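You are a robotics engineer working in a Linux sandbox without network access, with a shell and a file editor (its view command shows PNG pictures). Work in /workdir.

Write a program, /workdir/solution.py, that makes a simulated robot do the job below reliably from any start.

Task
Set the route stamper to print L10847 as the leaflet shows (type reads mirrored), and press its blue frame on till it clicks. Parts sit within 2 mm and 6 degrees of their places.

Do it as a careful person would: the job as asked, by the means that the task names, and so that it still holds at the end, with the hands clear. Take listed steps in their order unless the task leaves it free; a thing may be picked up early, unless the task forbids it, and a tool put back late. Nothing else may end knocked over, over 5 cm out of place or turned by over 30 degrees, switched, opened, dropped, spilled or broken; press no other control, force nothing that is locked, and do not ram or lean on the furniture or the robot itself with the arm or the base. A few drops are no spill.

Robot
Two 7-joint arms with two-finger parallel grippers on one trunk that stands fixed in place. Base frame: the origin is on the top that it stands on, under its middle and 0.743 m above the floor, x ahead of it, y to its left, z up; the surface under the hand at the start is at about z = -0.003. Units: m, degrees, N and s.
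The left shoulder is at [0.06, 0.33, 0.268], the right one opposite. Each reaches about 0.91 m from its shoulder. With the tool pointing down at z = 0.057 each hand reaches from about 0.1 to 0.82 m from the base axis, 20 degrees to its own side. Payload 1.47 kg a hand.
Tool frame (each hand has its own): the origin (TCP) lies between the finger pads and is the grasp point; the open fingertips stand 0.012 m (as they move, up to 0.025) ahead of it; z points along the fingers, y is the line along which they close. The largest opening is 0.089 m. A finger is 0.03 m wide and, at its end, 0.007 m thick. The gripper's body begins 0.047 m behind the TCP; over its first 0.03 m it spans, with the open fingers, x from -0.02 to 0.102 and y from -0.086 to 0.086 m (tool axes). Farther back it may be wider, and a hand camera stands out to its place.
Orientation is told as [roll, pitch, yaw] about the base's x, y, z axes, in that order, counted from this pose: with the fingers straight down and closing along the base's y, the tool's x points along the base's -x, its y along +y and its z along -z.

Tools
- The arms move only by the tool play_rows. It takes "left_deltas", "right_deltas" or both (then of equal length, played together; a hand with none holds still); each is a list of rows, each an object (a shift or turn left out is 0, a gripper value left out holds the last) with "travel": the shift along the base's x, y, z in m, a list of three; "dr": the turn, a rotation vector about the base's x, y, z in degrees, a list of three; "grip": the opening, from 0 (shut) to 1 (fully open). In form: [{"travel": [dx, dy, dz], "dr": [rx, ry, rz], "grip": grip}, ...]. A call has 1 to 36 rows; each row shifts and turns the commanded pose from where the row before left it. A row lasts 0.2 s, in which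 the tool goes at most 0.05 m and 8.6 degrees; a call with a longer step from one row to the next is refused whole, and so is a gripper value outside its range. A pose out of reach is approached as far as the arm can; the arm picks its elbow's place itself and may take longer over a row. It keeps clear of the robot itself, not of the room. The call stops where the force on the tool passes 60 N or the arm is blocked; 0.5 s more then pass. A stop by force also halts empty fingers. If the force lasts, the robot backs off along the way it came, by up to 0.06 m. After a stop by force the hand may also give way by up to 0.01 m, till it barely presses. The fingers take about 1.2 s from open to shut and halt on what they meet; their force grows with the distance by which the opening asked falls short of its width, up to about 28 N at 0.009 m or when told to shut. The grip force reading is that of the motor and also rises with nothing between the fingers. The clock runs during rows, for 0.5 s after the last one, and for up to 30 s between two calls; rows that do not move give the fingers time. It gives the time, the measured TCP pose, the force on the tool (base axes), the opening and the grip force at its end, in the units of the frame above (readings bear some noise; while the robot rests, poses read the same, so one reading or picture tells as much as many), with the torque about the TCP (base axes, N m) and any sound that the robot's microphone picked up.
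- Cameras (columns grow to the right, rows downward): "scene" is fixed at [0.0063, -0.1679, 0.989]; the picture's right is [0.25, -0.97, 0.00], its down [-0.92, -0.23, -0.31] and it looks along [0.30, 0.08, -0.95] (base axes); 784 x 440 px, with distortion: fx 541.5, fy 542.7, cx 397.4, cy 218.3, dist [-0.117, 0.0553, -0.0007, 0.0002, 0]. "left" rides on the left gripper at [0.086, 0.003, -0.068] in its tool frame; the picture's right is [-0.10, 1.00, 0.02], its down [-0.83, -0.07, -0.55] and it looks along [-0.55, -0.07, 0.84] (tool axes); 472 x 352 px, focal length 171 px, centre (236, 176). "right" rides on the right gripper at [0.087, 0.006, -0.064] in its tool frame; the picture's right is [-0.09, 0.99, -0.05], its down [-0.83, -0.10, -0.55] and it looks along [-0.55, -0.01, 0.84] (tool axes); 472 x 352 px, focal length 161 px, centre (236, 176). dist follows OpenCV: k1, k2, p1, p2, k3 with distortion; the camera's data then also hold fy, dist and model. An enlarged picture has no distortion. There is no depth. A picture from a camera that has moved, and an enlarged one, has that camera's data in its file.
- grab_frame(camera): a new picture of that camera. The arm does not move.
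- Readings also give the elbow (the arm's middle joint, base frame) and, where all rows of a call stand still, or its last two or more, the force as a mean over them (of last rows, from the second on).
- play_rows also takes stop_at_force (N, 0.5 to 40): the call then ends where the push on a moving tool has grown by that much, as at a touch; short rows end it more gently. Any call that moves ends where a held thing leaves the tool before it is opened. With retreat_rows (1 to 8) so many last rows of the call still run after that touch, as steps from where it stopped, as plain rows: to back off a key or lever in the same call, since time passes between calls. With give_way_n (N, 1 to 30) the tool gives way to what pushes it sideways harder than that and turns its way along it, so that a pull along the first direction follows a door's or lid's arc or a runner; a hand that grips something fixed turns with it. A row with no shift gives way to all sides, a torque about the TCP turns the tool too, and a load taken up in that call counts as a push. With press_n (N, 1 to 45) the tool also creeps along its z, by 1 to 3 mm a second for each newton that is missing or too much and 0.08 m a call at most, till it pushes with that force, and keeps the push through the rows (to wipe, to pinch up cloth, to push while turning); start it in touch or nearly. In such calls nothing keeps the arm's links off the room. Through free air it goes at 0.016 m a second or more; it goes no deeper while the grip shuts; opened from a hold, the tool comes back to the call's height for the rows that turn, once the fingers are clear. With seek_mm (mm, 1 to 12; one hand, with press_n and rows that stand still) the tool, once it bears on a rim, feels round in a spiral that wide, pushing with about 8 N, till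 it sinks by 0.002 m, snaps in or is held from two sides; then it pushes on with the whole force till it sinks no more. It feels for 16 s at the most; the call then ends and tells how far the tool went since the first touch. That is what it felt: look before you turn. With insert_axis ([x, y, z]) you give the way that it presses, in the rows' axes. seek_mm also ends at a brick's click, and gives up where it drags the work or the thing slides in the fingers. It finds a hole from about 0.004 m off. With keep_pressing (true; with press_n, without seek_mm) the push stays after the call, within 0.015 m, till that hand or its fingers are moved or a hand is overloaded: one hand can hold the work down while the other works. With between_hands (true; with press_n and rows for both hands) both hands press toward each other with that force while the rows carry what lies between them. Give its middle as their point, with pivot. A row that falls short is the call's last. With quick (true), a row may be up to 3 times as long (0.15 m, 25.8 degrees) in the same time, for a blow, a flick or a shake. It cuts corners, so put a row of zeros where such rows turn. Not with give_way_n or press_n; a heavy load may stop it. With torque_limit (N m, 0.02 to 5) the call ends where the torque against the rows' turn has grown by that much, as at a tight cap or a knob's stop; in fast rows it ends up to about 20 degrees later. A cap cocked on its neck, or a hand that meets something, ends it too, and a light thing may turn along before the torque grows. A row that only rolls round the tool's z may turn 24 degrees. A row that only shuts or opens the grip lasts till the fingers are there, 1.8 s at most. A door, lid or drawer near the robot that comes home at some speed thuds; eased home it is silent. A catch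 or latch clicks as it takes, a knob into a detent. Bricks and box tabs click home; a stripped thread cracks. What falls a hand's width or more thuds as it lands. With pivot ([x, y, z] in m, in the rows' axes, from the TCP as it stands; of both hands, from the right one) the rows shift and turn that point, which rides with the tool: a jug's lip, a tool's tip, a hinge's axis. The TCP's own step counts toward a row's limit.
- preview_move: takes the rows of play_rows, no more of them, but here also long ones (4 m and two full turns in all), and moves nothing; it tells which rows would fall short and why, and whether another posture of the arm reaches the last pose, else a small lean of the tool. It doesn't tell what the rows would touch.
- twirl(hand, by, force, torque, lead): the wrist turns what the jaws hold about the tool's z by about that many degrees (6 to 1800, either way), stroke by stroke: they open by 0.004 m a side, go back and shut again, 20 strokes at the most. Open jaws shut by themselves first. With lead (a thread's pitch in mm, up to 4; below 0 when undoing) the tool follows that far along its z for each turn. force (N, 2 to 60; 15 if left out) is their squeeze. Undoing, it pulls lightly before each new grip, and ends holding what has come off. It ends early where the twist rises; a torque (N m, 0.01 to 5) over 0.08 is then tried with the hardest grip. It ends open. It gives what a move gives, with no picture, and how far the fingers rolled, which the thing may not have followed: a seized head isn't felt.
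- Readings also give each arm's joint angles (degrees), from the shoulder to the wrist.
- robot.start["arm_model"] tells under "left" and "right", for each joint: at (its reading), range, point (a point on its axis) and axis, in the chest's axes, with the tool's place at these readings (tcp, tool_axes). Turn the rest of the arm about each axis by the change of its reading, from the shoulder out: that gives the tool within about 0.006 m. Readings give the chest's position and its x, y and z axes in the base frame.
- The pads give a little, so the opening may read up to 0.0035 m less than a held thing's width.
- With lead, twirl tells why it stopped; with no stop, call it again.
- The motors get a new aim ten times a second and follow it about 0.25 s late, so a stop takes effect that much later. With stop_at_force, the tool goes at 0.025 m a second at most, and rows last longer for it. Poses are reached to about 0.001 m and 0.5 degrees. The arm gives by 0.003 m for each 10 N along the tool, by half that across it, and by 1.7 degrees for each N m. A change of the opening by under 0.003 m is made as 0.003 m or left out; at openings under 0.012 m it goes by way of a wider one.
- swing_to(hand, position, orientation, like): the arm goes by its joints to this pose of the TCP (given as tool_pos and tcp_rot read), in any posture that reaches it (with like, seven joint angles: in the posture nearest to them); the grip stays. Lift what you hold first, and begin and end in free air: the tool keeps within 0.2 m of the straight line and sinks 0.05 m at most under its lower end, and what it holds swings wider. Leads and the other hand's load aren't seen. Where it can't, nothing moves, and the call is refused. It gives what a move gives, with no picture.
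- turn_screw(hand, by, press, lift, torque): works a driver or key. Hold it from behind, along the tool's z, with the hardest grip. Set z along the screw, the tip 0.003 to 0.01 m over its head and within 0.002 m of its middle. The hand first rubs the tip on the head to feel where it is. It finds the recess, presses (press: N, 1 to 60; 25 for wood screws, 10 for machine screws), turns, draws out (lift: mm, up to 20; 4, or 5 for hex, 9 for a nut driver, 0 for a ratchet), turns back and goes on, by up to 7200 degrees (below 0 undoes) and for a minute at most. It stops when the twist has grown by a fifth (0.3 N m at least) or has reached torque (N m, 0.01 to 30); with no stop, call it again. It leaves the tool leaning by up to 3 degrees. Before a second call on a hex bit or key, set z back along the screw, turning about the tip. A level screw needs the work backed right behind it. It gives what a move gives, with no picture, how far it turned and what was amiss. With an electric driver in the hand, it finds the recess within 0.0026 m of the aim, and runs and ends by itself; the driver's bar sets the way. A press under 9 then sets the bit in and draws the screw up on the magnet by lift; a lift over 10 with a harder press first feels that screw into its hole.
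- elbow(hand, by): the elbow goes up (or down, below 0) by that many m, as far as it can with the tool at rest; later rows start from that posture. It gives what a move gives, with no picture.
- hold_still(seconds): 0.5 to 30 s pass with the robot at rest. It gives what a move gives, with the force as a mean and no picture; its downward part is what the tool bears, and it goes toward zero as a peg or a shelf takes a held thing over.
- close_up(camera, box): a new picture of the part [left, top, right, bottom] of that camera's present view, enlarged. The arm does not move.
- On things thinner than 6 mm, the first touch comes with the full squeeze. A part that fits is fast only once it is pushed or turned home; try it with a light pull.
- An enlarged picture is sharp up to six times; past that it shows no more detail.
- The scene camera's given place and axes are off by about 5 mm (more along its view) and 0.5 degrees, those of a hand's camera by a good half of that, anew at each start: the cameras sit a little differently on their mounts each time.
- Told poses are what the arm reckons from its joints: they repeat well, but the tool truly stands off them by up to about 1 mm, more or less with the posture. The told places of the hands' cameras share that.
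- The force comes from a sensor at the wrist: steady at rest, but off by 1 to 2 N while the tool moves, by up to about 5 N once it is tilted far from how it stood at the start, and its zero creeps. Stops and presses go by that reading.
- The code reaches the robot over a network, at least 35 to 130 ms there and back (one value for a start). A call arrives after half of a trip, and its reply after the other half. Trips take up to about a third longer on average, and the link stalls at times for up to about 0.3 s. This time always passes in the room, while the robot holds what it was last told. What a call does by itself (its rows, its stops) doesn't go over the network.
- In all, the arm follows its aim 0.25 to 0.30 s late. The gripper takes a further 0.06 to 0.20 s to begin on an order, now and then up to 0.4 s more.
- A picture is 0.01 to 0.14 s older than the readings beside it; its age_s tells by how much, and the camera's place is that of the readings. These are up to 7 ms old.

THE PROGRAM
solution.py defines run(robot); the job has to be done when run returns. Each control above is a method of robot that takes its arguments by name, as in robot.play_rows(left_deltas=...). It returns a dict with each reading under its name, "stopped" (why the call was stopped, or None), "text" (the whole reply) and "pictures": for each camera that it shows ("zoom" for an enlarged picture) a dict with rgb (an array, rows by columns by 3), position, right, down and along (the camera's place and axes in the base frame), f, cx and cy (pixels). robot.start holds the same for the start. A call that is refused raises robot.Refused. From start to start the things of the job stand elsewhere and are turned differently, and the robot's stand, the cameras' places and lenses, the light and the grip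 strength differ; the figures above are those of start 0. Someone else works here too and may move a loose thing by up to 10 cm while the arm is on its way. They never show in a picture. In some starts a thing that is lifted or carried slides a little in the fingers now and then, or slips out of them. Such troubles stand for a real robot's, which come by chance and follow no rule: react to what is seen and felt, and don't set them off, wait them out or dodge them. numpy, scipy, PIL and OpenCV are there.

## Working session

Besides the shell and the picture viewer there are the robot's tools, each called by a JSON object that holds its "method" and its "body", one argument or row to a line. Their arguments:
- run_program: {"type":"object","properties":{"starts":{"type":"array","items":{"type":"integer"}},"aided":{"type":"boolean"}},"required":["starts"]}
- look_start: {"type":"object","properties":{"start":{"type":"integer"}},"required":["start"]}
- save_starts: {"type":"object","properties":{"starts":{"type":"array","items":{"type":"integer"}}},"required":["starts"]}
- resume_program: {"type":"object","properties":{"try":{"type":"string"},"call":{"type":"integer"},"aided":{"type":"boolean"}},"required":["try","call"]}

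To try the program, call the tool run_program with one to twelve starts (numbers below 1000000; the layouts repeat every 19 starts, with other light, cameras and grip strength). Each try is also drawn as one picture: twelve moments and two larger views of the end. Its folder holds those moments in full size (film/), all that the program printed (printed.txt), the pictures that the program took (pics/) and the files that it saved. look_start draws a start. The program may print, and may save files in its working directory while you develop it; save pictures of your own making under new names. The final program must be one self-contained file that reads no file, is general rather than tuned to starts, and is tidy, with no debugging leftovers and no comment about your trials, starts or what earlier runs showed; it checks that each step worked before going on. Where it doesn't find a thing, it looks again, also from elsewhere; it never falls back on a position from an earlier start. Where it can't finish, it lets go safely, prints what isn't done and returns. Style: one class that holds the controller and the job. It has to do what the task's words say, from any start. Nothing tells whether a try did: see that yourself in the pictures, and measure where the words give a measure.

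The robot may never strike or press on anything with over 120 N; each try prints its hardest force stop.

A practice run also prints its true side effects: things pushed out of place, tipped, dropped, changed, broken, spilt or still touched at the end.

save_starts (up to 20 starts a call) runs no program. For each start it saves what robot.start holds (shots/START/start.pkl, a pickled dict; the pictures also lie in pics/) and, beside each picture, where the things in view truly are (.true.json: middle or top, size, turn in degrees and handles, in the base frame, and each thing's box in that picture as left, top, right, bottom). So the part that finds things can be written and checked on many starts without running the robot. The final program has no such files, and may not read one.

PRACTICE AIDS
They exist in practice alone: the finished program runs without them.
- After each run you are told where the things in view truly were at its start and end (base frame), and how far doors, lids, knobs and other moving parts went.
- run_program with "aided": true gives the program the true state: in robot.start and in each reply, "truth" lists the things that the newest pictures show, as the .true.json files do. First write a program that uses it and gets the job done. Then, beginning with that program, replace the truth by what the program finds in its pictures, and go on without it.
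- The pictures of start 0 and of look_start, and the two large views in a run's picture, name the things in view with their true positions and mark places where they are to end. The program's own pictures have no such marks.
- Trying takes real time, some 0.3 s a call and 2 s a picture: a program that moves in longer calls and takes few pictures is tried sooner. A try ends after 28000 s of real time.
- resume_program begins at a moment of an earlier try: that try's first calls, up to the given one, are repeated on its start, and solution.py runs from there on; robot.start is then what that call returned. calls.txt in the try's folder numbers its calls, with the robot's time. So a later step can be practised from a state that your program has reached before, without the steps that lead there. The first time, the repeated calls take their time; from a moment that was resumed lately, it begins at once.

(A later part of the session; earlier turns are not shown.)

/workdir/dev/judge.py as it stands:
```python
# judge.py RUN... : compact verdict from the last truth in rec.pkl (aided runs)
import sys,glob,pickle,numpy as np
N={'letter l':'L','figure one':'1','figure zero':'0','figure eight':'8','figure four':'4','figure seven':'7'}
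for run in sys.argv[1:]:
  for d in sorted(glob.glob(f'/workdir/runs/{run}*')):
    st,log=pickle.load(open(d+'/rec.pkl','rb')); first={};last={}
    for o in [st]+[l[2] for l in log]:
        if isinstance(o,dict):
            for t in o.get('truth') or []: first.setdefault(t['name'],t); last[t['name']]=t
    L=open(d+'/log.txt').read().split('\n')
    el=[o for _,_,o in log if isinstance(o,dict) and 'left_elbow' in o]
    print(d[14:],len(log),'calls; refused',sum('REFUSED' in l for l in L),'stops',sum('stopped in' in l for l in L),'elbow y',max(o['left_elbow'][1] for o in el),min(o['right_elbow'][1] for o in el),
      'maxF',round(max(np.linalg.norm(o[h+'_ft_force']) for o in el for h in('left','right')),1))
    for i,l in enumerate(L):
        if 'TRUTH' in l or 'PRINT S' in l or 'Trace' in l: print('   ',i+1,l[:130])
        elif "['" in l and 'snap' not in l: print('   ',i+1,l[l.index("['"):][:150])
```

{"method": "run_program", "body": {
  "starts": [2,5,1],
  "aided": true
}}

```text
start 2: the program ran to its end; ended at 469 s after 451 calls; force stops 0; side effects: none; picture: runs/018_start2/film.png
truly, at the start (base frame, m): route stamper body middle [0.229, -0.151, 0.014], turned -92.0 degrees; figure four type block middle [0.241, 0.161, 0.015], turned 180.0 degrees; figure zero type block middle [0.183, 0.102, 0.015], turned -40.0 degrees; figure seven type block middle [0.338, 0.168, 0.015], turned -1.0 degrees; figure one type block middle [0.262, 0.18, 0.015], turned -8.0 degrees; letter l type block middle [0.318, -0.001, 0.015], turned 117.0 degrees; figure eight type block middle [0.365, 0.014, 0.015], turned -51.0 degrees; blue locking frame middle [0.203, -0.382, 0.012], turned -101.0 degrees; route stamper leaflet middle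 [0.498, -0.146, 0.125], turned -96.0 degrees; figure three type block middle [0.355, 0.081, 0.015], turned -99.0 degrees; type board middle [0.286, 0.092, -0.004], turned -99.0 degrees; figure six type block middle [0.277, 0.033, 0.015], turned -102.0 degrees; letter h type block middle [0.218, 0.102, 0.015], turned -99.0 degrees; frame rest middle [0.203, -0.382, 0.0], turned -101.0 degrees; small orange t-shirt middle [0.428, -0.563, 0.019], its own corners (two of the hem, then the upper outer ends) [[0.514, -0.549, -0.006], [0.45, -0.508, -0.006], [0.379, -0.486, -0.007], [0.49, -0.641, -0.007]], the middle of its top edge [0.335, -0.56, -0.002], 21% lying open
truly, at the end (base frame, m): route stamper body middle [0.229, -0.158, 0.014], turned -92.0 degrees; figure four type block middle [0.23, -0.126, 0.03], turned -92.0 degrees; figure zero type block middle [0.229, -0.169, 0.03], turned -92.0 degrees; figure seven type block middle [0.231, -0.103, 0.03], turned -92.0 degrees; figure one type block middle [0.228, -0.191, 0.03], turned 88.0 degrees; letter l type block middle [0.228, -0.213, 0.03], turned -92.0 degrees; figure eight type block middle [0.23, -0.148, 0.03], turned -92.0 degrees; blue locking frame middle [0.203, -0.382, 0.012], turned -101.0 degrees; route stamper leaflet middle [0.498, -0.146, 0.125], turned -96.0 degrees; figure six type block middle [0.277, 0.033, 0.015], turned -102.0 degrees; frame rest middle [0.203, -0.382, 0.0], turned -101.0 degrees; figure three type block middle [0.355, 0.081, 0.015], turned -99.0 degrees; type board middle [0.286, 0.092, -0.004], turned -99.0 degrees; letter h type block middle [0.218, 0.102, 0.015], turned -99.0 degrees; small orange t-shirt middle [0.428, -0.563, 0.019], its own corners (two of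 the hem, then the upper outer ends) [[0.514, -0.549, -0.006], [0.45, -0.508, -0.006], [0.379, -0.486, -0.007], [0.49, -0.641, -0.007]], the middle of its top edge [0.335, -0.56, -0.002], 21% lying open
Setback with block 4: it is not where it was seen.
Setback with the frame: block 7 has left its pocket.
Setback with the frame: block 7 has left its pocket.
Setback with the frame: block 7 has left its pocket.
Setback with the frame: block 7 has left its pocket.
Setback with the frame: block 7 has left its pocket.
Setback with the frame: block 7 has left its pocket.
Setback with the frame: block 7 has left its pocket.
Setback with the frame: block 7 has left its pocket.
Setback with the frame: block 7 has left its pocket.
Setback with the frame: block 7 has left its pocket.
Stopped: block 7 could not be set. Not set: block 7, the frame.

start 5: the program ran to its end; ended at 402 s after 412 calls; force stops 0; side effects: none; picture: runs/018_start5/film.png
truly, at the start (base frame, m): route stamper body middle [0.288, -0.064, 0.014], turned -80.0 degrees; figure four type block middle [0.261, 0.236, 0.015], turned 163.0 degrees; figure zero type block middle [0.214, 0.104, 0.015], turned -110.0 degrees; figure seven type block middle [0.385, 0.082, 0.007], turned -69.0 degrees; figure one type block middle [0.346, 0.252, 0.015], turned -111.0 degrees; letter l type block middle [0.407, 0.285, 0.012], turned -139.0 degrees; figure eight type block middle [0.23, 0.053, 0.001], turned 54.0 degrees; blue locking frame middle [0.338, -0.284, 0.011], turned -112.0 degrees; route stamper leaflet middle [0.592, -0.051, 0.124], turned -82.0 degrees; figure three type block middle [0.387, 0.185, 0.015], turned -81.0 degrees; frame rest middle [0.344, -0.268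, -0.001], turned -99.0 degrees; figure six type block middle [0.319, 0.122, 0.015], turned -84.0 degrees; type board middle [0.311, 0.173, -0.004], turned -81.0 degrees; letter h type block middle [0.236, 0.161, 0.015], turned -81.0 degrees
truly, at the end (base frame, m): route stamper body middle [0.291, -0.064, 0.014], turned -80.0 degrees; figure four type block middle [0.285, -0.032, 0.03], turned -80.0 degrees; figure zero type block middle [0.292, -0.076, 0.03], turned 100.0 degrees; figure seven type block middle [0.282, -0.01, 0.03], turned -80.0 degrees; figure one type block middle [0.296, -0.097, 0.03], turned -80.0 degrees; letter l type block middle [0.301, -0.119, 0.03], turned -80.0 degrees; figure eight type block middle [0.288, -0.054, 0.03], turned -80.0 degrees; blue locking frame middle [0.291, -0.064, 0.034], turned -80.0 degrees; figure six type block middle [0.319, 0.122, 0.015], turned -84.0 degrees; frame rest middle [0.344, -0.268, -0.001], turned -99.0 degrees; letter h type block middle [0.236, 0.161, 0.015], turned -81.0 degrees; type board middle [0.311, 0.173, -0.004], turned -81.0 degrees; route stamper leaflet middle [0.592, -0.051, 0.124], turned -82.0 degrees; figure three type block middle [0.387, 0.185, 0.015], turned -81.0 degrees
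Setback with block 8: the arm does not get there.
Setback with block 8: the arm does not get there.
Setback with the frame: it is not where it was seen.
Setback with the frame: there is no way to take it.
Setback with the frame: it is not where it was seen.
The stamper is set to print L10847 and its frame has clicked on.

start 1: the program ran to its end; ended at 626 s after 539 calls; force stops 0; side effects: none; picture: runs/018_start1/film.png
truly, at the start (base frame, m): route stamper body middle [0.218, -0.18, 0.023], turned 2.0 degrees; figure four type block middle [0.266, 0.131, 0.023], turned -63.0 degrees; figure zero type block middle [0.201, 0.117, 0.023], turned -178.0 degrees; figure seven type block middle [0.357, 0.116, 0.023], turned -137.0 degrees; figure one type block middle [0.199, 0.168, 0.02], turned -12.0 degrees; letter l type block middle [0.314, 0.143, 0.023], turned -93.0 degrees; figure eight type block middle [0.348, -0.018, 0.023], turned 27.0 degrees; blue locking frame middle [0.236, -0.411, 0.017], turned 163.0 degrees; route stamper leaflet middle [0.512, -0.172, 0.131], turned -91.0 degrees; figure three type block middle [0.353, 0.071, 0.023], turned -87.0 degrees; type board middle [0.281, 0.066, 0.003], turned -87.0 degrees; figure six type block middle [0.284, 0.009, 0.023], turned -90.0 degrees; letter h type block middle [0.209, 0.062, 0.023], turned -87.0 degrees; frame rest middle [0.22, -0.422, 0.007], turned -90.0 degrees; small orange t-shirt middle [0.501, -0.565, 0.026], its own corners (two of the hem, then the upper outer ends) [[0.442, -0.593, 0.0], [0.456, -0.588, 0.0], [0.549, -0.683, 0.0], [0.447, -0.507, 0.0]], the middle of its top edge [0.585, -0.609, 0.004], 20% lying open
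truly, at the end (base frame, m): route stamper body middle [0.218, -0.18, 0.023], turned 2.0 degrees; figure four type block middle [0.254, -0.179, 0.041], turned -178.0 degrees; figure zero type block middle [0.206, -0.181, 0.041], turned -178.0 degrees; figure seven type block middle [0.278, -0.178, 0.041], turned -178.0 degrees; figure one type block middle [0.181, -0.181, 0.041], turned -178.0 degrees; letter l type block middle [0.158, -0.182, 0.041], turned -178.0 degrees; figure eight type block middle [0.23, -0.18, 0.041], turned -179.0 degrees; blue locking frame middle [0.236, -0.411, 0.017], turned 163.0 degrees; route stamper leaflet middle [0.512, -0.172, 0.131], turned -91.0 degrees; figure six type block middle [0.284, 0.009, 0.023], turned -90.0 degrees; frame rest middle [0.22, -0.422, 0.007], turned -90.0 degrees; letter h type block middle [0.209, 0.062, 0.023], turned -87.0 degrees; type board middle [0.281, 0.066, 0.003], turned -87.0 degrees; figure three type block middle [0.353, 0.071, 0.023], turned -87.0 degrees
Setback with block 1: it is not where it was seen.
Setback with block 4: it slipped out of the fingers.
Setback with block 4: it slipped out of the fingers.
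Setback with the frame: block 8 has left its pocket.
Setback with the frame: block 8 has left its pocket.
Setback with the frame: block 8 has left its pocket.
Setback with the frame: block 8 has left its pocket.
Setback with the frame: block 8 has left its pocket.
Setback with the frame: block 8 has left its pocket.
Setback with the frame: block 8 has left its pocket.
Setback with the frame: block 8 has left its pocket.
Setback with the frame: block 8 has left its pocket.
Setback with the frame: block 8 has left its pocket.
Stopped: block 8 could not be set. Not set: block 8, the frame.
```

```bash
cd /workdir && python3 dev/judge.py 018 | head -50; grep -h "^scale" runs/018*/log.txt
```

```text
018_start1 539 calls; refused 15 stops 2 elbow y 0.384 -0.3439 maxF 0.8
    3 ['head pan, tilt: [-17.8, 61.5]']
    4 ['head pan, tilt: [-17.8, 61.5]']
    13 ['head pan, tilt: [-17.8, 61.5]']
    14 ['head pan, tilt: [-17.8, 61.5]']
    15 ['left hand out of reach, approached as far as the arm can: row 4 (row 4: the arm would meet the other arm; short by 0.018 m and 0.0 degrees)', 'head 
    16 ['head pan, tilt: [-17.8, 61.5]']
    17 ['head pan, tilt: [-17.8, 61.5]']
    18 ['left hand out of reach, approached as far as the arm can: row 4 (row 4: the arm would meet the other arm; short by 0.02 m and 0.0 degrees)', 'head p
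    19 ['head pan, tilt: [-17.8, 61.5]']
    20 ['head pan, tilt: [-17.8, 61.5]']
    21 ['left hand out of reach, approached as far as the arm can: row 4 (row 4: the arm would meet the other arm; short by 0.02 m and 0.0 degrees)', 'head p
    22 ['head pan, tilt: [-17.8, 61.5]']
    23 ['head pan, tilt: [-17.8, 61.5]']
    24 ['left hand out of reach, approached as far as the arm can: row 7 (row 7: the arm would meet the other arm; short by 0.019 m and 0.0 degrees)', 'head 
    25 ['head pan, tilt: [-17.8, 61.5]']
    26 ['head pan, tilt: [-17.8, 61.5]']
    27 ['left hand out of reach, approached as far as the arm can: row 7 (row 7: the arm would meet the other arm; short by 0.019 m and 0.0 degrees)', 'head 
    28 ['head pan, tilt: [-17.8, 61.5]']
    29 ['head pan, tilt: [-17.8, 61.5]']
    30 ['left hand out of reach, approached as far as the arm can: row 7 (row 7: the arm would meet the other arm; short by 0.019 m and 0.0 degrees)', 'head 
    31 ['head pan, tilt: [-17.8, 61.5]']
    38 ['head pan, tilt: [-17.8, 61.5]']
    39 ['left hand out of reach, approached as far as the arm can: row 4 (row 4: the arm would meet the other arm; short by 0.02 m and 0.0 degrees)', 'head p
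    40 ['head pan, tilt: [-17.8, 61.5]']
    41 ['head pan, tilt: [-17.8, 61.5]']
    42 ['left hand out of reach, approached as far as the arm can: row 4 (row 4: the arm would meet the other arm; short by 0.02 m and 0.0 degrees)', 'head p
    43 ['head pan, tilt: [-17.8, 61.5]']
    44 ['head pan, tilt: [-17.8, 61.5]']
    45 ['left hand out of reach, approached as far as the arm can: row 4 (row 4: the arm would meet the other arm; short by 0.02 m and 0.0 degrees)', 'head p
    46 ['head pan, tilt: [-17.8, 61.5]']
    47 ['head pan, tilt: [-17.8, 61.5]']
    48 ['left hand out of reach, approached as far as the arm can: row 7 (row 7: the arm would meet the other arm; short by 0.019 m and 0.0 degrees)', 'head 
    49 ['head pan, tilt: [-17.8, 61.5]']
    50 ['head pan, tilt: [-17.8, 61.5]']
    51 ['left hand out of reach, approached as far as the arm can: row 7 (row 7: the arm would meet the other arm; short by 0.019 m and 0.0 degrees)', 'head 
    52 ['head pan, tilt: [-17.8, 61.5]']
    53 ['head pan, tilt: [-17.8, 61.5]']
    54 ['left hand out of reach, approached as far as the arm can: row 7 (row 7: the arm would meet the other arm; short by 0.019 m and 0.0 degrees)', 'head 
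    55 ['head pan, tilt: [-17.8, 61.5]']
    57 ['head pan, tilt: [-17.8, 61.5]']
    59 ['head pan, tilt: [-17.8, 61.5]']
    62 ['head pan, tilt: [-17.8, 61.5]']
    74 ['head pan, tilt: [-17.8, 61.5]']
    75 ['head pan, tilt: [-17.8, 61.5]']
    83 ['head pan, tilt: [-17.8, 61.5]']
    84 ['head pan, tilt: [-17.8, 61.5]']
    85 ['head pan, tilt: [-17.8, 61.5]']
    89 ['head pan, tilt: [-17.8, 61.5]']
    90 ['head pan, tilt: [-17.8, 61.5]']
scale 184.23720877523124 table -1.5145308956398935
scale 166.23207671072475 table -7.229873201822983
scale 168.70968460130314 table -8.199344913987655
```

```bash
cd /workdir && cat build.sh && wc src/*.py && cat dev/dbg.py dev/t_full.py dev/judge.py dev/lg.sh dev/ed.py
```

```text
#!/bin/sh
# debug build; "./build.sh final" gives the clean one
cd /workdir
if [ "$1" = final ]; then cat src/*.py > solution.py; else cat src/*.py dev/dbg.py dev/t_full.py > solution.py; fi
python3 dev/names.py
  287  1634 12211 src/a_shapes.py
  283  1656 13514 src/b_vision.py
   69   483  3646 src/c_arm.py
  559  3308 29187 src/d_job.py
  356  1957 17774 src/e_job.py
 1554  9038 76332 total

import pickle, time, traceback
class Rec:
    def __init__(s,r): s._r=r; s.log=[]; s.start=r.start; s.Refused=r.Refused
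    def __getattr__(s,n):
        f=getattr(s._r,n)
        def g(**k):
            try: o=f(**k)
            except s.Refused as e:
                s.log.append((n,k,str(e))); LOG('REFUSED',n,str(e)[:200]); raise
            s.log.append((n,k,o))
            for t in o.get('truth') or []:
                if 'centre' not in t: continue
                p=1000*np.array(t['centre']); q=TRUE.setdefault(t['name'],p)
                if norm(p-q)>3:
                    TRUE[t['name']]=p
                    if abs(p[2]-q[2])<12 and max(p[2],q[2])<TRUE["route stamper body"][2]+8: LOG('TRUTH moved',t['name'],q.round(),p.round())
            if n in('play_rows','swing_to'):
                h=k.get('hand') or ('left' if 'left_deltas' in k else 'right')
                extra=[l for l in o['text'].split('\n') if not l.startswith(('left_','right_','left joints','right joints','chest','clock','stopped'))]
                LOG(f'  [{len(s.log)}]',n,h,o['clock'],o[h+'_tool_pos'],o[h+'_tcp_rot'],[round(a) for a in o[h+'_joint angles']],'F',o[h+'_ft_force'],'w',o[h+'_gripper_width'],(o['stopped'] or '')[:75],extra or '')
            return o
        return g
LOGF=[]; TRUE={}
def LOG(*a): LOGF.append(' '.join(str(x) for x in a))
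def PT(T): return None if T is None else f'({T[0,3]:.1f},{T[1,3]:.1f},{T[2,3]:.1f}) yaw {heading(T[:3,0]):.1f} tilt {tilt(T):.1f}'
def FMT(o):
    if isinstance(o,np.ndarray): return PT(o) if o.shape==(4,4) else (str(o.round(2).tolist()) if o.size<13 else '..')
    if isinstance(o,Record): return '{'+' '.join(k+':'+FMT(v) for k,v in vars(o).items() if k in('pose','name','coloured','matched','overlap','hand','goal','hold','cost','final','width') and 'image' not in vars(o))+'}'
    if isinstance(o,(float,np.floating)): return f'{o:.2f}'
    if isinstance(o,(list,tuple)): return '['+','.join(FMT(x) for x in o[:8])+']'
    return str(o)
def trace(*names):
    for n in names:
        if not hasattr(StamperJob,n): continue
        def mk(n,f):
            def g(self,*a,**k):
                o=f(self,*a,**k); LOG(n,*[x for x in a if isinstance(x,str)],'->',FMT(o)); return o
            return g
        setattr(StamperJob,n,mk(n,getattr(StamperJob,n)))
_fit=fit
def fit(sightings,spread,reaches):
    o=_fit(sightings,spread,reaches)
    if len(spread)>6 or spread[3]==0.1 and len(sightings)==2: LOG('    fit',FMT(o))
    return o
def wrap(main):
    def run(robot):
        r=Rec(robot)
        try: main(r)
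        except Exception: LOG(traceback.format_exc()); print(traceback.format_exc()[-600:])
        for l in r.log:
            if isinstance(l[2],dict):
                for p in (l[2].get('pictures') or {}).values(): p['rgb']=cv2.imencode('.png',np.array(p['rgb']))[1]
        pickle.dump((r.start,r.log),open('rec.pkl','wb')); open('log.txt','w').write('\n'.join(LOGF)+'\n')
    return run
trace('spot_body','spot_frame','read_block','study_body','fit_part','plan','free_place','forget','is_seated','view_seat','try_part','glide')
_cl=StamperJob.check_load
def cl(self):
    _cl(self); l=self.load; LOG('   load',FMT((TOOL_DOWN@l.pose)[:3,3]),FMT(turn_between(TOOL_DOWN@inv(l.hold),TOOL_DOWN@l.pose)))
StamperJob.check_load=cl
_is=StamperJob.is_seated
def iss(self,n):
    E=inv(self.seat(n))@self.things[n]
    if norm(E[:3,3])<20: LOG('   SEAT',n,FMT(E[:3,3]),FMT(turn_between(np.eye(4),E)))
    return _is(self,n)
StamperJob.is_seated=iss
import builtins
def print(*a): LOG('PRINT',*a); builtins.print(*a)
def main(robot):
    global J
    J=StamperJob(robot); J.run(); LOG('scale',J.scale*172,'table',J.table)
run=wrap(main)
# judge.py RUN... : compact verdict from the last truth in rec.pkl (aided runs)
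import sys,glob,pickle,numpy as np
N={'letter l':'L','figure one':'1','figure zero':'0','figure eight':'8','figure four':'4','figure seven':'7'}
for run in sys.argv[1:]:
  for d in sorted(glob.glob(f'/workdir/runs/{run}*')):
    st,log=pickle.load(open(d+'/rec.pkl','rb')); first={};last={}
    for o in [st]+[l[2] for l in log]:
        if isinstance(o,dict):
            for t in o.get('truth') or []: first.setdefault(t['name'],t); last[t['name']]=t
    L=open(d+'/log.txt').read().split('\n')
    el=[o for _,_,o in log if isinstance(o,dict) and 'left_elbow' in o]
    print(d[14:],len(log),'calls; refused',sum('REFUSED' in l for l in L),'stops',sum('stopped in' in l for l in L),'elbow y',max(o['left_elbow'][1] for o in el),min(o['right_elbow'][1] for o in el),
      'maxF',round(max(np.linalg.norm(o[h+'_ft_force']) for o in el for h in('left','right')),1))
    for i,l in enumerate(L):
        if 'TRUTH' in l or 'PRINT S' in l or 'Trace' in l: print('   ',i+1,l[:130])
        elif "['" in l and 'snap' not in l: print('   ',i+1,l[l.index("['"):][:150])
#!/bin/sh
# compact log: lg.sh run from to
sed -n "${2:-1},${3:-9999}p" /workdir/runs/$1*/log.txt | sed -e 's/play_rows/rows/; s/swing_to/swing/; s/, /,/g; s/coloured/c/; s/matched/m/; s/pose://; s/  */ /g; s/fit_part/fit/; s/overlap/o/' | cut -c1-${W:-210}
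import glob
FILES={f:open(f).read() for f in sorted(glob.glob('/workdir/src/*.py'))}
def _which(a):
    fs=[f for f,s in FILES.items() if a in s]; assert len(fs)==1 and FILES[fs[0]].count(a)==1,(len(fs),a); return fs[0]
def rep(a,b):
    f=_which(a); FILES[f]=FILES[f].replace(a,b)
def cut(a,b,new):
    f=_which(a); s=FILES[f]; i=s.index(a); j=s.index(b,i+1) if b else len(s); FILES[f]=s[:i]+new+s[j:]
def save():
    for f,s in FILES.items(): open(f,'w').write(s)
```

```bash
cd /workdir && cat src/d_job.py
```

```text
# ---------------------------------------------------------------- the controller and the job

OPEN = 89.0          # the largest opening
CARRY_HEIGHT = 68.0  # over the table: a load at this height passes over all parts
SWING_HEIGHTS = (125.0, 195.0, 285.0, 355.0)
SQUEEZE = 10.0       # how far the opening asked falls short of a part's width
SIDE_ROOM = 175.0    # how far to the left of all parts the hand may stick out, short of the wall
NEARBY = (25.0, 7.0)  # a way and a turn that need no planning
VIEW_YAWS = (110, -110, 20, 150, -60, 65)
MOST_FORCE = 47.0    # N
STILL = {"travel": [0, 0, 0]}
LEVEL = (5, 5, 3, 0.01, 0.01, 3)  # spread of a part that stands level
LOOSE = (6, 6, 6, 8, 8, 8)        # spread of a part that may lean
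FINE = (2, 1.2, 0.7, 0.5, 0.5)    # reaches of an edge fit
COARSE, WIDE = (4, 3) + FINE[:-1], (10, 8, 6, 4, 3) + FINE[:-1]


def other(hand):
    return HANDS[hand == "left"]


def title(name):
    return f"block {name}" if name in GLYPHS else f"the {name}"


class StamperJob:
    """A step that fails raises RuntimeError and is tried anew; LookupError ends the job."""

    def __init__(self, robot):
        self.robot = robot
        self.state = dict(robot.start)
        self.arms = {hand: make_arm(self.state["arm_model"][hand], self.state["chest position"])
                     for hand in HANDS}
        self.aims = {hand: self.tool(hand) for hand in HANDS}  # rows count from the commanded pose
        self.cameras = {}
        for hand in HANDS:
            picture = robot.grab_frame(camera=hand)["pictures"][hand]
            mount = inv(self.tool(hand)) @ self.camera_pose(picture)
            self.cameras[hand] = Record(told=mount, mount=mount, gain=self.gain(picture),
                                        picture=picture, matched=0.0, looks=0)
        self.table, self.measured = 0.0, False
        self.set_scale(1.0)
        self.leaflet = None
        self.leaflet_shape = make_shape([box(-215, 215, 0, 100, 0, 300)])
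        self.things = {}        # name -> pose, of all known parts that are not in a hand
        self.last_seen = {}     # name -> place, of parts that went missing
        self.unread = []        # places of red patches that could not be read
        self.bare = np.zeros(MAP_GRID.shape[:2], bool)
        self.load = None        # the plan by which a part is held, with its pose in tool axes
        self.along = np.array([0.0, -1.0, 0.0])  # toward the body's end that takes the first block
        self.failures = Counter()
        self.done = set()
        self.proofed = self.clicked = False

    def set_scale(self, scale):
        self.scale = scale
        self.shapes = part_shapes(scale)
        self.gallery = glyph_gallery(self.shapes)

    # ------------------------------------------------------------ moving

    def call(self, control, **arguments):
        reply = getattr(self.robot, control)(**arguments)
        self.state.update(reply)
        if self.done >= set(CODE) and any(sound in str(reply.get("heard")) for sound in ("snap", "click")):
            self.clicked = True
        return reply

    def tool(self, hand):
        axes = Rotation.from_euler("xyz", self.state[hand + "_tcp_rot"], degrees=True).as_matrix()
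        return pose(axes, 1000 * np.array(self.state[hand + "_tool_pos"])) @ TOOL_DOWN

    def joints(self, hand):
        return np.radians(self.state[hand + "_joint angles"])

    def opening(self, hand):
        return 1000 * self.state[hand + "_gripper_width"]

    def play(self, hand, rows, **options):
        """Plays rows on one hand and notices the loss of its load."""
        reply = self.call("play_rows", **{hand + "_deltas": rows}, **options)
        if reply["stopped"]:
            self.check_grip()
        return reply

    def check_grip(self):
        load = self.load
        if load:
            self.call("hold_still", seconds=0.8)
            if self.opening(load.hand) < load.width - 5:
                self.load, self.last_seen[load.name] = None, self.tool(load.hand)[:3, 3]
                raise RuntimeError("it slipped out of the fingers")

    def move(self, hand, *path, stride=25.0, touch=None, rest=2):
        """Goes straight through the poses. Tells whether it got there unstopped."""
        rows, here, goal = [], self.aims[hand], path[-1]
        for there in path:
            way = step_between(here, there)
            for left in range(int(max(norm(way[:3]) / stride, norm(way[3:]) / 8)) + 1, 0, -1):
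                step = np.round(step_between(here, there) / left, 1)  # as fine as the robot takes rows
                rows.append({"travel": (step[:3] / 1000).tolist(), "dr": step[3:].tolist()})
                here = nudged(here, step)
        rows += [STILL] * rest
        options = {"stop_at_force": touch} if touch else {}
        arrived = False
        try:
            arrived = (not any(self.play(hand, rows[i:i + 36], **options)["stopped"]
                               for i in range(0, len(rows), 36)) and self.is_at(hand, goal))
        finally:
            off = step_between(goal, self.tool(hand))
            self.aims[hand] = nudged(goal, off * (ramp(norm(off[:3]), 0.4, 2.5) if arrived else 1))
        return arrived

    def is_at(self, hand, goal, distance=4.0, angle=2.5):
        off = step_between(self.tool(hand), goal)
        return norm(off[:3]) < distance and norm(off[3:]) < angle

    def grip(self, hand, opening):
        self.play(hand, [{"grip": float(np.clip(opening / OPEN, 0, 1))}] + [STILL] * 3)

    @staticmethod
    def backed_off(tool, distance):
        """The tool raised in the plane of its pads."""
        return shift(*distance * unit(UP - tool[2, 1] * tool[:3, 1])) @ tool

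    def clearance(self, tool, opening, ignore=()):
        """The hand's least distance from the parts, the table, the robot, the wall and the leaflet."""
        hand = hand_shape(round(opening))
        wire = apply(tool, hand.wire)
        tips = hand.wire[:, 2] > tip_reach(opening) - 30
        gaps = [wire[tips, 2].min() - self.table + 5, wire[~tips, 2].min() - self.table - 10]
        for shape, T in self.screens(*ignore):
            if distance_to(hand, tool, apply(T, [shape.middle])) < shape.radius + 15:
                gaps += [distance_to(shape, T, wire), distance_to(hand, tool, apply(T, shape.wire))]
        wire = self.hull(tool, opening)
        wall = SIDE_ROOM + max(200, tool[1, 3] - 40, *(T[1, 3] for T in self.things.values()))
        gaps += [norm(wire[:, :2], axis=1).min() - 55, wall - wire[:, 1].max()]
        gaps += [norm(wire[:, :2] - arm.points[0, :2], axis=1).min() - 62 for arm in self.arms.values()]
        if self.leaflet is not None:
            sheet = self.leaflet @ turn(x=-LEAFLET_LEAN)
            gaps += [distance_to(self.leaflet_shape, sheet, wire) / 2 - 2,
                     distance_to(hand, tool, apply(sheet, self.leaflet_shape.wire)) / 2 - 2]
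        return min(gaps)

    def hull(self, tool, opening):
        """Points all round the hand and its load."""
        wire = hand_shape(round(opening)).wire
        if self.load:
            wire = np.r_[wire, apply(self.load.pose, self.shapes[self.load.name].wire)]
        return apply(tool, wire)

    def raised(self, hand, tool, height=CARRY_HEIGHT):
        """The tool backed off, then raised, till all of the hand and its load is that high over the table."""
        low = self.hull(tool, self.opening(hand))[:, 2].min() - self.table
        return shift(z=max(0.0, height - max(low, CARRY_HEIGHT))) @ self.backed_off(tool, max(0.0, CARRY_HEIGHT - low))

    def lift(self, hand, height=CARRY_HEIGHT):
        goal = self.raised(hand, self.aims[hand], height)
        if not any(self.is_at(hand, goal) or self.move(hand, goal, stride=15, rest=0) for _ in range(3)):
            raise RuntimeError("the hand does not come free")

    def swing_to(self, hand, height, end, joints):
        """Rises to that height and goes by the joints to the end pose, if that way is free."""
        arm, start = self.arms[hand], self.raised(hand, self.aims[hand], height)
        first = inverse(arm, start, [self.joints(hand)])[0][0]
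        way = forward(arm, np.linspace(first, joints, 16))[0]
        if any(self.clearance(T, self.opening(hand)) < 8 for T in way[1:]):
            return False
        if not self.is_at(hand, start):
            self.move(hand, start, rest=0)
        angles = Rotation.from_matrix((end @ TOOL_DOWN)[:3, :3]).as_euler("xyz", degrees=True)
        try:
            self.call("swing_to", hand=hand, position=(end[:3, 3] / 1000).tolist(),
                      orientation=angles.tolist(), like=np.degrees(joints).tolist())
        except self.robot.Refused:
            return False
        self.aims[hand] = end if self.is_at(hand, end) else self.tool(hand)
        self.check_grip()
        return self.is_at(hand, end)

    def flip_wrist(self, hand):
        way = FLIP[::-1] if flipped(self.joints(hand)) else FLIP
        for end, joints in zip(forward(self.arms[hand], way)[0], way):
            if not any(self.swing_to(hand, height, end, joints) for height in SWING_HEIGHTS):
                break

    def swing(self, hand, goal, then=None):
        """Goes to the goal through free air, in a posture that also reaches the pose `then`."""
        for height in SWING_HEIGHTS:
            end = self.raised(hand, goal, height)
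            options = postures(self.arms[hand], goal if then is None else then, end)
            if options and flipped(options[0][1]) != flipped(self.joints(hand)):
                self.flip_wrist(hand)
            now = self.joints(hand)
            options.sort(key=lambda option: option[0] + 0.1 * norm(option[1] - now))
            for joints in [joints for _, joints in options if flipped(joints) == flipped(now)][:3]:
                if self.swing_to(hand, height, end, joints) and (self.is_at(hand, goal) or self.move(hand, goal)):
                    return True
        return False

    def glide(self, hand, goal):
        """Goes straight to the goal, turning the way round that the wrist allows."""
        arm, here = self.arms[hand], self.aims[hand]
        flat = [levelled(T @ TOOL_DOWN) for T in (here, goal)]
        leans = [turn_between(np.eye(4), inv(F) @ T @ TOOL_DOWN) for F, T in zip(flat, (here, goal))]
        sweep = wrapped(heading(goal[:3, 3] - arm.points[0]) - heading(here[:3, 3] - arm.points[0]))
        centring = sweep + arm.sense * np.degrees(self.joints(hand)[6])
        yaw = centring + wrapped(turn_between(*flat)[2] - centring)
        travel = goal[:3, 3] - here[:3, 3]
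        count = int(max(norm(travel) / 24, np.hypot(yaw, norm(leans[1] - leans[0])) / 7.5)) + 1
        path = [shift(*u * travel) @ flat[0] @ turn(z=u * yaw) @ turn(*(1 - u) * leans[0] + u * leans[1])
                @ TOOL_DOWN for u in np.arange(1, count + 1) / count]
        if min(self.clearance(T, self.opening(hand)) for T in path) < 1:
            return False
        return self.move(hand, *path)

    def go(self, hand, goal, then=None):
        """Brings the hand to a pose in free air, with the other hand out of the way."""
        self.park(other(hand))
        if self.is_at(hand, goal, *NEARBY) and self.move(hand, goal):
            return True
        self.lift(hand)
        if self.load and self.glide(hand, goal):
            return True
        return self.swing(hand, goal, then) or self.swing_round(hand, goal, then)

    def swing_round(self, hand, goal, then=None):
        """Swings by way of a pose in which the wrist is at the middle of its range."""
        shoulder = self.arms[hand].points[0]
        between = np.r_[330, shoulder[1] / 2, 320]
        return (bool(postures(self.arms[hand], goal))
                and self.swing(hand, tool_pose(between, heading(shoulder - between)))
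                and self.swing(hand, goal, then))

    def park(self, hand):
        place = np.array([330, 250 if hand == "left" else -400, 330])
        if norm(self.tool(hand)[:3, 3] - place) > 20:
            goal = tool_pose(place, 90 if hand == "left" else -90)
            if not (self.swing(hand, goal) or self.swing_round(hand, goal)):
                raise RuntimeError(f"the {hand} arm can't get out of the way")

    # ------------------------------------------------------------ looking

    @staticmethod
    def camera_pose(picture):
        axes = Rotation.from_matrix(np.c_[picture["right"], picture["down"], picture["along"]])
        return pose(axes.as_matrix(), 1000 * np.array(picture["position"]))

    @staticmethod
    def gain(picture):
        """Factors that make the table, which fills most of a whole picture, a grey of 100."""
        rgb = cv2.blur(np.float32(picture["rgb"]), (5, 5)).reshape(-1, 3) + 1
        rgb = rgb[rgb.sum(1) > np.percentile(rgb.sum(1), 40)]
        hue = np.log(rgb / rgb.mean(1, keepdims=True))
        off = norm(hue - np.median(hue, 0), axis=1)
        return 100 / np.median(rgb[off <= np.median(off)], 0)

    def geometry(self, hand, picture, tool):
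        """A view without its image: the lens, the camera's pose and what rides before the camera."""
        load = self.load
        return Record(size=np.array(picture["rgb"].shape[1::-1]), f=picture["f"],
                      centre=np.array([picture["cx"], picture["cy"]]) - 0.5,
                      tool=tool, pose=tool @ self.cameras[hand].mount,
                      hand=[(hand_shape(round(self.opening(hand) - 1.5), False), tool)],
                      load=[(self.shapes[load.name], tool @ load.pose)] if load and load.hand == hand else [])

    def look(self, hand, box=None):
        """A view of the hand's camera, whole or enlarged."""
        if box is None:
            picture = self.call("grab_frame", camera=hand)["pictures"][hand]
        else:
            picture = self.call("close_up", camera=hand, box=[round(b) for b in box])["pictures"]["zoom"]
        camera, place = self.cameras[hand], self.camera_pose(picture)
        camera.looks += 1  # a running mean takes out the noise of the tool's readings
        camera.told = nudged(camera.told, step_between(camera.told, inv(self.tool(hand)) @ place) / camera.looks)
        view = self.geometry(hand, picture, place @ inv(camera.told))
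        view.image = cv2.GaussianBlur(np.float32(picture["rgb"]) * camera.gain, (0, 0), 0.7)
        view.noise = max(0.6, 0.9 * np.median(norm(np.diff(view.image, axis=1), axis=2)))
        return view

    def look_at(self, hand, points, margin):
        """An enlarged view that holds the points with a margin (mm) round them."""
        finder = self.geometry(hand, self.cameras[hand].picture, self.tool(hand))
        points = np.atleast_2d(points)
        pixels = pixels_of(finder, points).clip(0, finder.size)
        extent = np.ptp(pixels, axis=0) + 2 * margin * pixels_per_mm(finder, points.mean(0))
        half = finder.size * np.clip((extent / finder.size).max(), 1 / 6, 1) / 2
        middle = np.clip((pixels.min(0) + pixels.max(0)) / 2, half, finder.size - half)
        return self.look(hand, np.r_[middle - half, middle + half])

    def look_at_part(self, hand, name, T, margin=6):
        return self.look_at(hand, apply(T, self.shapes[name].wire), margin)

    def screens(self, *ignore):
        return [(self.shapes[name], T) for name, T in self.things.items() if name not in ignore]

    def fit_part(self, views, name, guess, spread=LOOSE, reaches=FINE):
        return fit_pose(views, self.shapes[name], guess, spread, reaches, self.screens(name))

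    def fit_resting(self, views, name, guess, spread=LOOSE, reaches=COARSE):
        """Fits a part that is taken to stand level, unless it clearly leans."""
        leaning = self.fit_part(views, name, self.fit_part(views, name, guess, spread, reaches).pose)
        if tilt(leaning.pose) > 12:
            return leaning
        level = self.fit_part(views, name, levelled(leaning.pose), LEVEL)
        slight = tilt(leaning.pose) < (1 if name == "frame" else 5)
        return level if slight or level.matched > leaning.matched - 0.06 else leaning

    def aimed(self, hand, point, yaw, slant, distance):
        """The tool pose whose camera sees the point from that distance and slant off the vertical.

        The yaw counts from where the wrist is at the middle of its range.
        """
        arm = self.arms[hand]
        yaw = heading(arm.points[0] - point) + arm.sense * yaw
        tool = tool_pose((0, 0, 0), yaw, np.clip(18 - slant, -35, 10))
        eye = point + apply(turn(z=yaw) @ turn(y=-slant), distance * UP)
        return shift(*eye - (tool @ self.cameras[hand].mount)[:3, 3]) @ tool

    def visit(self, hand, tool):
        """Goes to a viewpoint, if it is free."""
        arrived = self.clearance(tool, self.opening(hand)) > 10 and self.go(hand, tool)
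        if arrived and self.cameras[hand].matched < 0.85 and self.opening(hand) > OPEN - 5:
            self.calibrate(hand)
        return arrived

    # ------------------------------------------------------------ calibrating

    def calibrate(self, hand):
        """Finds where the camera truly sits, from how it sees the open fingertips."""
        camera, finger, sightings = self.cameras[hand], finger_shape(), []
        for T in finger_poses(self.opening(hand)):
            view = self.look_at(hand, apply(self.tool(hand) @ T, finger.wire), 8)
            view.hand = []
            sightings.append((view, finger, lambda x, v=view, T=T: v.pose @ inv(nudged(camera.told, x)) @ T, ()))
        x, matched, _ = fit(sightings, (4, 4, 4, 0.1, 0.1, 0.1), (9, 7, 5, 3, 2, 1, 0.5, 0.3, 0.3))
        if matched > max(0.55, camera.matched):
            camera.mount, camera.matched = nudged(camera.told, x), matched

    def study_body(self, hand):
        """Views the body from both ends of a side step, for the parts' scale and the table's height."""
        body, shape = self.things["body"], self.shapes["body"]
        for yaw in VIEW_YAWS:
            tools = [self.aimed(hand, body[:3, 3], yaw, 22, 190) @ shift(y=aside) for aside in (-70, 70)]
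            views = []
            for tool in tools if all(self.clearance(tool, OPEN) > 10 for tool in tools) else ():
                if self.visit(hand, tool):
                    self.call("hold_still", seconds=0.5)
                    views.append(self.look_at_part(hand, "body", body, 14))
            if len(views) == 2:
                break
        else:
            return False

        def place(x, grown=1.0):
            return nudged(body, np.r_[x[:3], 0, 0, x[3]]) @ pose(np.eye(3) * grown)

        x, coloured, matched = fit([(view, shape, lambda x: place(x, 1 + x[4] / 100), ()) for view in views],
                                   (9, 9, 9, 4, 5), (9, 7, 6, 4, 3, 2, 1.5, 1.5))
        if coloured < 0.65 or matched < 0.55:
            return False
        self.set_scale(self.scale * (1 + x[4] / 100))
        self.place_body(place(x))
        self.table, self.measured = place(x)[2, 3] - self.scale * BODY_HEIGHT, True
        return True

    # ------------------------------------------------------------ finding

    def on_table(self, point):
        """Whether a place lies before the robot and not behind the leaflet's foot."""
        if self.leaflet is not None:
            x, y, _ = apply(inv(self.leaflet), point)
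            if abs(x) < 260 and y > 12:
                return False
        return -50 < point[0] < 650 and abs(point[1]) < 600

    def rests(self, name, T):
        """Whether a part at that pose could lie on the table or on another part."""
        return -12 < apply(T, self.shapes[name].wire)[:, 2].min() - self.table < 70 and self.on_table(T[:3, 3])

    def forget(self, name):
        self.last_seen[name] = self.things.pop(name)[:3, 3]

    def spot_leaflet(self, views):
        _, x, y, yaw = match_leaflet(views, self.table, range(250, 650, 10), range(-400, 400, 10),
                                     range(-150, -29, 4), 12)
        near = np.arange(-24, 25, 2)
        score, x, y, yaw = match_leaflet(views, self.table, x + near, y + near, yaw + near[::2] / 4, 5)
        if score > 0.5:
            self.leaflet = shift(x, y, self.table) @ turn(z=yaw)

    def spot_body(self, hand, view):
        for guess in match_outline([view], darkness, self.table + 0.8 * self.scale * BODY_HEIGHT,
                                   self.shapes["body"].parts[0].rings, range(-180, 0, 4)):
            if not self.on_table(guess[:3, 3]):
                continue
            guess = guess @ shift(z=0.2 * self.scale * BODY_HEIGHT)
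            near = self.look_at_part(hand, "body", guess, 20)
            found = fit_pose([near], self.shapes["body"], guess, (15, 15, 2 if self.measured else 25, 0.01, 0.01, 5), WIDE)
            if found.coloured > 0.6 and found.matched > (0.35 if self.done else 0.5):
                return found.pose
        return None

    def spot_frame(self, hand, view):
        shape = self.shapes["frame"]
        for height in (18, 50):
            for guess in match_outline([view], blueness, self.table + height, shape.parts[0].rings[:2],
                                       range(-180, 0, 4)):
                if self.on_table(guess[:3, 3]):
                    guess = guess @ shift(*-shape.middle)
                    near = self.look_at_part(hand, "frame", guess, 20)
                    found = self.fit_resting([near], "frame", guess, (15, 15, 25, 8, 8, 6), WIDE)
                    if found.good and self.rests("frame", found.pose):
                        return found.pose
        return None

    def read_block(self, view, blob, *hints):
        """The block whose glyph the blob is, as a fit with a name, or None. Hints are (name, pose)."""
        readings = []
        for name, guess in [*guess_blocks(view, blob, self.gallery, self.table), *hints]:
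            shape = self.shapes[name]
            found = fit_pose([view], shape, guess, (12, 12, 12, 7, 7, 7), (2, 1.5) + FINE[1:])
            found.name, found.overlap = name, overlap(view, shape, found.pose, blob)
            found.score = found.overlap + 2 * found.matched + 0.1 * (tilt(found.pose) < 5)
            if found.good and found.overlap > 0.68 and self.rests(name, found.pose):
                readings.append(found)
        return max(readings, key=lambda found: found.score, default=None)

    def glyph_point(self, T):
        return apply(T, self.scale * TYPE_TOP * UP)

    def new_patches(self, view, *sure):
        """Forgets the blocks that the view shows to be gone. Gives the red patches of unknown ones."""
        blobs = red_blobs(view)
        known = []
        for name in [name for name in self.things if name in GLYPHS]:
            T = self.things[name]
            point = self.glyph_point(T)
            density, pixel = pixels_per_mm(view, point), pixels_of(view, point)
            own = [blob for blob in blobs if norm(blob.centre - pixel) < 9 * density]
            known += map(id, own)
            plain = (T[:3, 2] @ unit(view.pose[:3, 3] - point) > 0.5 and density > 0.7
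                     and in_sight(view, point[None], self.screens(name), 12 * density).all())
            if plain and not own and name not in (*sure, *self.done):
                self.forget(name)
        patches = []
        for blob in blobs:
            blob.point = point_at_height(view, blob.centre, self.table + 30)
            area = blob.area / pixels_per_mm(view, blob.point) ** 2
            if id(blob) not in known and 12 < area < 500 and self.on_table(blob.point):
                patches.append(blob)
        return patches

    def spot_blocks(self, hand, views, *sure):
        """Brings the blocks up to date with the views, reading new ones in enlarged pictures."""
        places = [blob.point for view in views for blob in self.new_patches(view, *sure)]
        while places:
            place = places.pop(0)
            near = self.look_at(hand, place, 30)
            for blob in self.new_patches(near, *sure):
                if not (blob.whole and (norm(blob.point - place) < 15 or in_picture(
                        near, blob.centre, 25 * pixels_per_mm(near, blob.point)))):
                    continue
                places = [rest for rest in places if norm(rest - blob.point) > 10]
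                found = self.read_block(near, blob)
                if found and (found.name not in self.things or found.score > 2.25):
                    self.things[found.name] = found.pose
                else:
                    self.unread.append(blob.point)

    def scan(self, hand, name):
        """Looks for a part from where the hand is, and notes where the table is bare."""
        view = self.look(hand)
        rgb, seen = top_view(view, self.table)
        self.bare[seen] = ((np.abs(shade(rgb, BLUE)) < 0.17) & (rgb.mean(-1) > 45))[seen]
        if self.leaflet is None:
            self.spot_leaflet([view])
        if name in GLYPHS:
            quarters = [np.r_[x, y, x + 0.54, y + 0.54] for x, y in product((0, 0.46), repeat=2)]
            self.spot_blocks(hand, [self.look(hand, box * np.tile(view.size, 2)) for box in quarters])
        elif name == "frame" and (T := self.spot_frame(hand, view)) is not None:
            self.things["frame"] = T
        elif name == "body" and (T := self.spot_body(hand, view)) is not None:
            self.place_body(T)

    def lookouts(self, hand, name):
        """Tool poses to search from: over a part's last place, all over the table, round unread patches."""
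        likeliest = {"body": -90, "frame": -300}.get(name, 140)
        areas = sorted([(300, 140), (300, -90), (300, -300), (190, 190)], key=lambda a: abs(a[1] - likeliest))
        if name in self.last_seen:
            areas.insert(0, self.last_seen[name])
        sides, circled = ((110, 10), (-110, 35), (0, 35), (160, 35)), []
        for (yaw, slant), area in [*product(sides, areas[:1]), *product(sides, areas[1:])]:
            yield self.aimed(hand, np.r_[area[:2], self.table + 20], yaw, slant, 330)
            while name in GLYPHS and self.unread:
                patch = self.unread.pop(0)
                for around in (110, -110, 0, 55, -55, 160):
                    known = [self.glyph_point(T) for thing, T in self.things.items() if thing in GLYPHS]
                    if all(norm((patch - place)[:2]) > 25 for place in known + circled):
                        yield self.aimed(hand, patch, around, 45, 190)
                circled.append(patch)

    def find(self, hand, name):
        """Searches till the part's pose is known; with the other hand, if this one is loaded."""
        if self.load:
            hand = other(self.load.hand)
        for tool in self.lookouts(hand, name):
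            if name in self.things:
                return
            if self.visit(hand, tool):
                self.scan(hand, name)
        if name not in self.things:
            raise LookupError(f"{title(name)} is not to be found")

    def seat(self, name):
        """The pose in which a part is to end. Seen from above, the type reads from right to left."""
        if name == "frame":
            return self.things["body"]
        return self.things["body"] @ shift(*self.scale * np.array([PITCH * (2.5 - CODE.index(name)), 0, -FOOT_TOP]))

    def place_body(self, T):
        """Notes the body's pose, the same way round as before. The parts that are set ride with it."""
        self.things["body"] = T if T[:3, 0] @ self.along >= 0 else T @ HALF_TURN
        self.along = self.things["body"][:3, 0]
        self.things.update({name: self.seat(name) for name in self.done})

    def track_body(self, views):
        found = self.fit_part(views, "body", self.things["body"], LEVEL, (6, 4, 3, 2, 1.2, 1, 1))
        if found.coloured < 0.55 or found.matched < 0.45:
            self.forget("body")
            return False
        self.place_body(found.pose)
        return True

    def read_again(self, hand, name):
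        """Makes sure from near of what a block shows and of how it lies."""
        T = self.things[name]
        view = self.look_at_part(hand, name, T, 12)
        for blob in red_blobs(view):
            if blob.whole and overlap(view, self.shapes[name], T, blob) > 0.1:
                found = self.read_block(view, blob, (name, T))
                if found and found.pose[:3, 2] @ unit(view.pose[:3, 3] - T[:3, 3]) > 0.5:
                    self.forget(name)
                    self.things[found.name] = found.pose
                break
        if name not in self.things:
            raise RuntimeError("another block stands in its place")

    def track(self, hand, name, either_way=False):
        """Refines a part's pose in a near picture, or forgets the part if it isn't there."""
        views = [self.look_at_part(hand, name, self.things[name], 9)]
        found = self.fit_resting(views, name, self.things[name])
        if either_way:
            turned = self.fit_resting(views, name, found.pose @ HALF_TURN, reaches=FINE)
            found = turned if turned.coloured > found.coloured else found
        if not found.good:
            self.forget(name)
            raise RuntimeError("it is not where it was seen")
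        self.things[name] = found.pose
```

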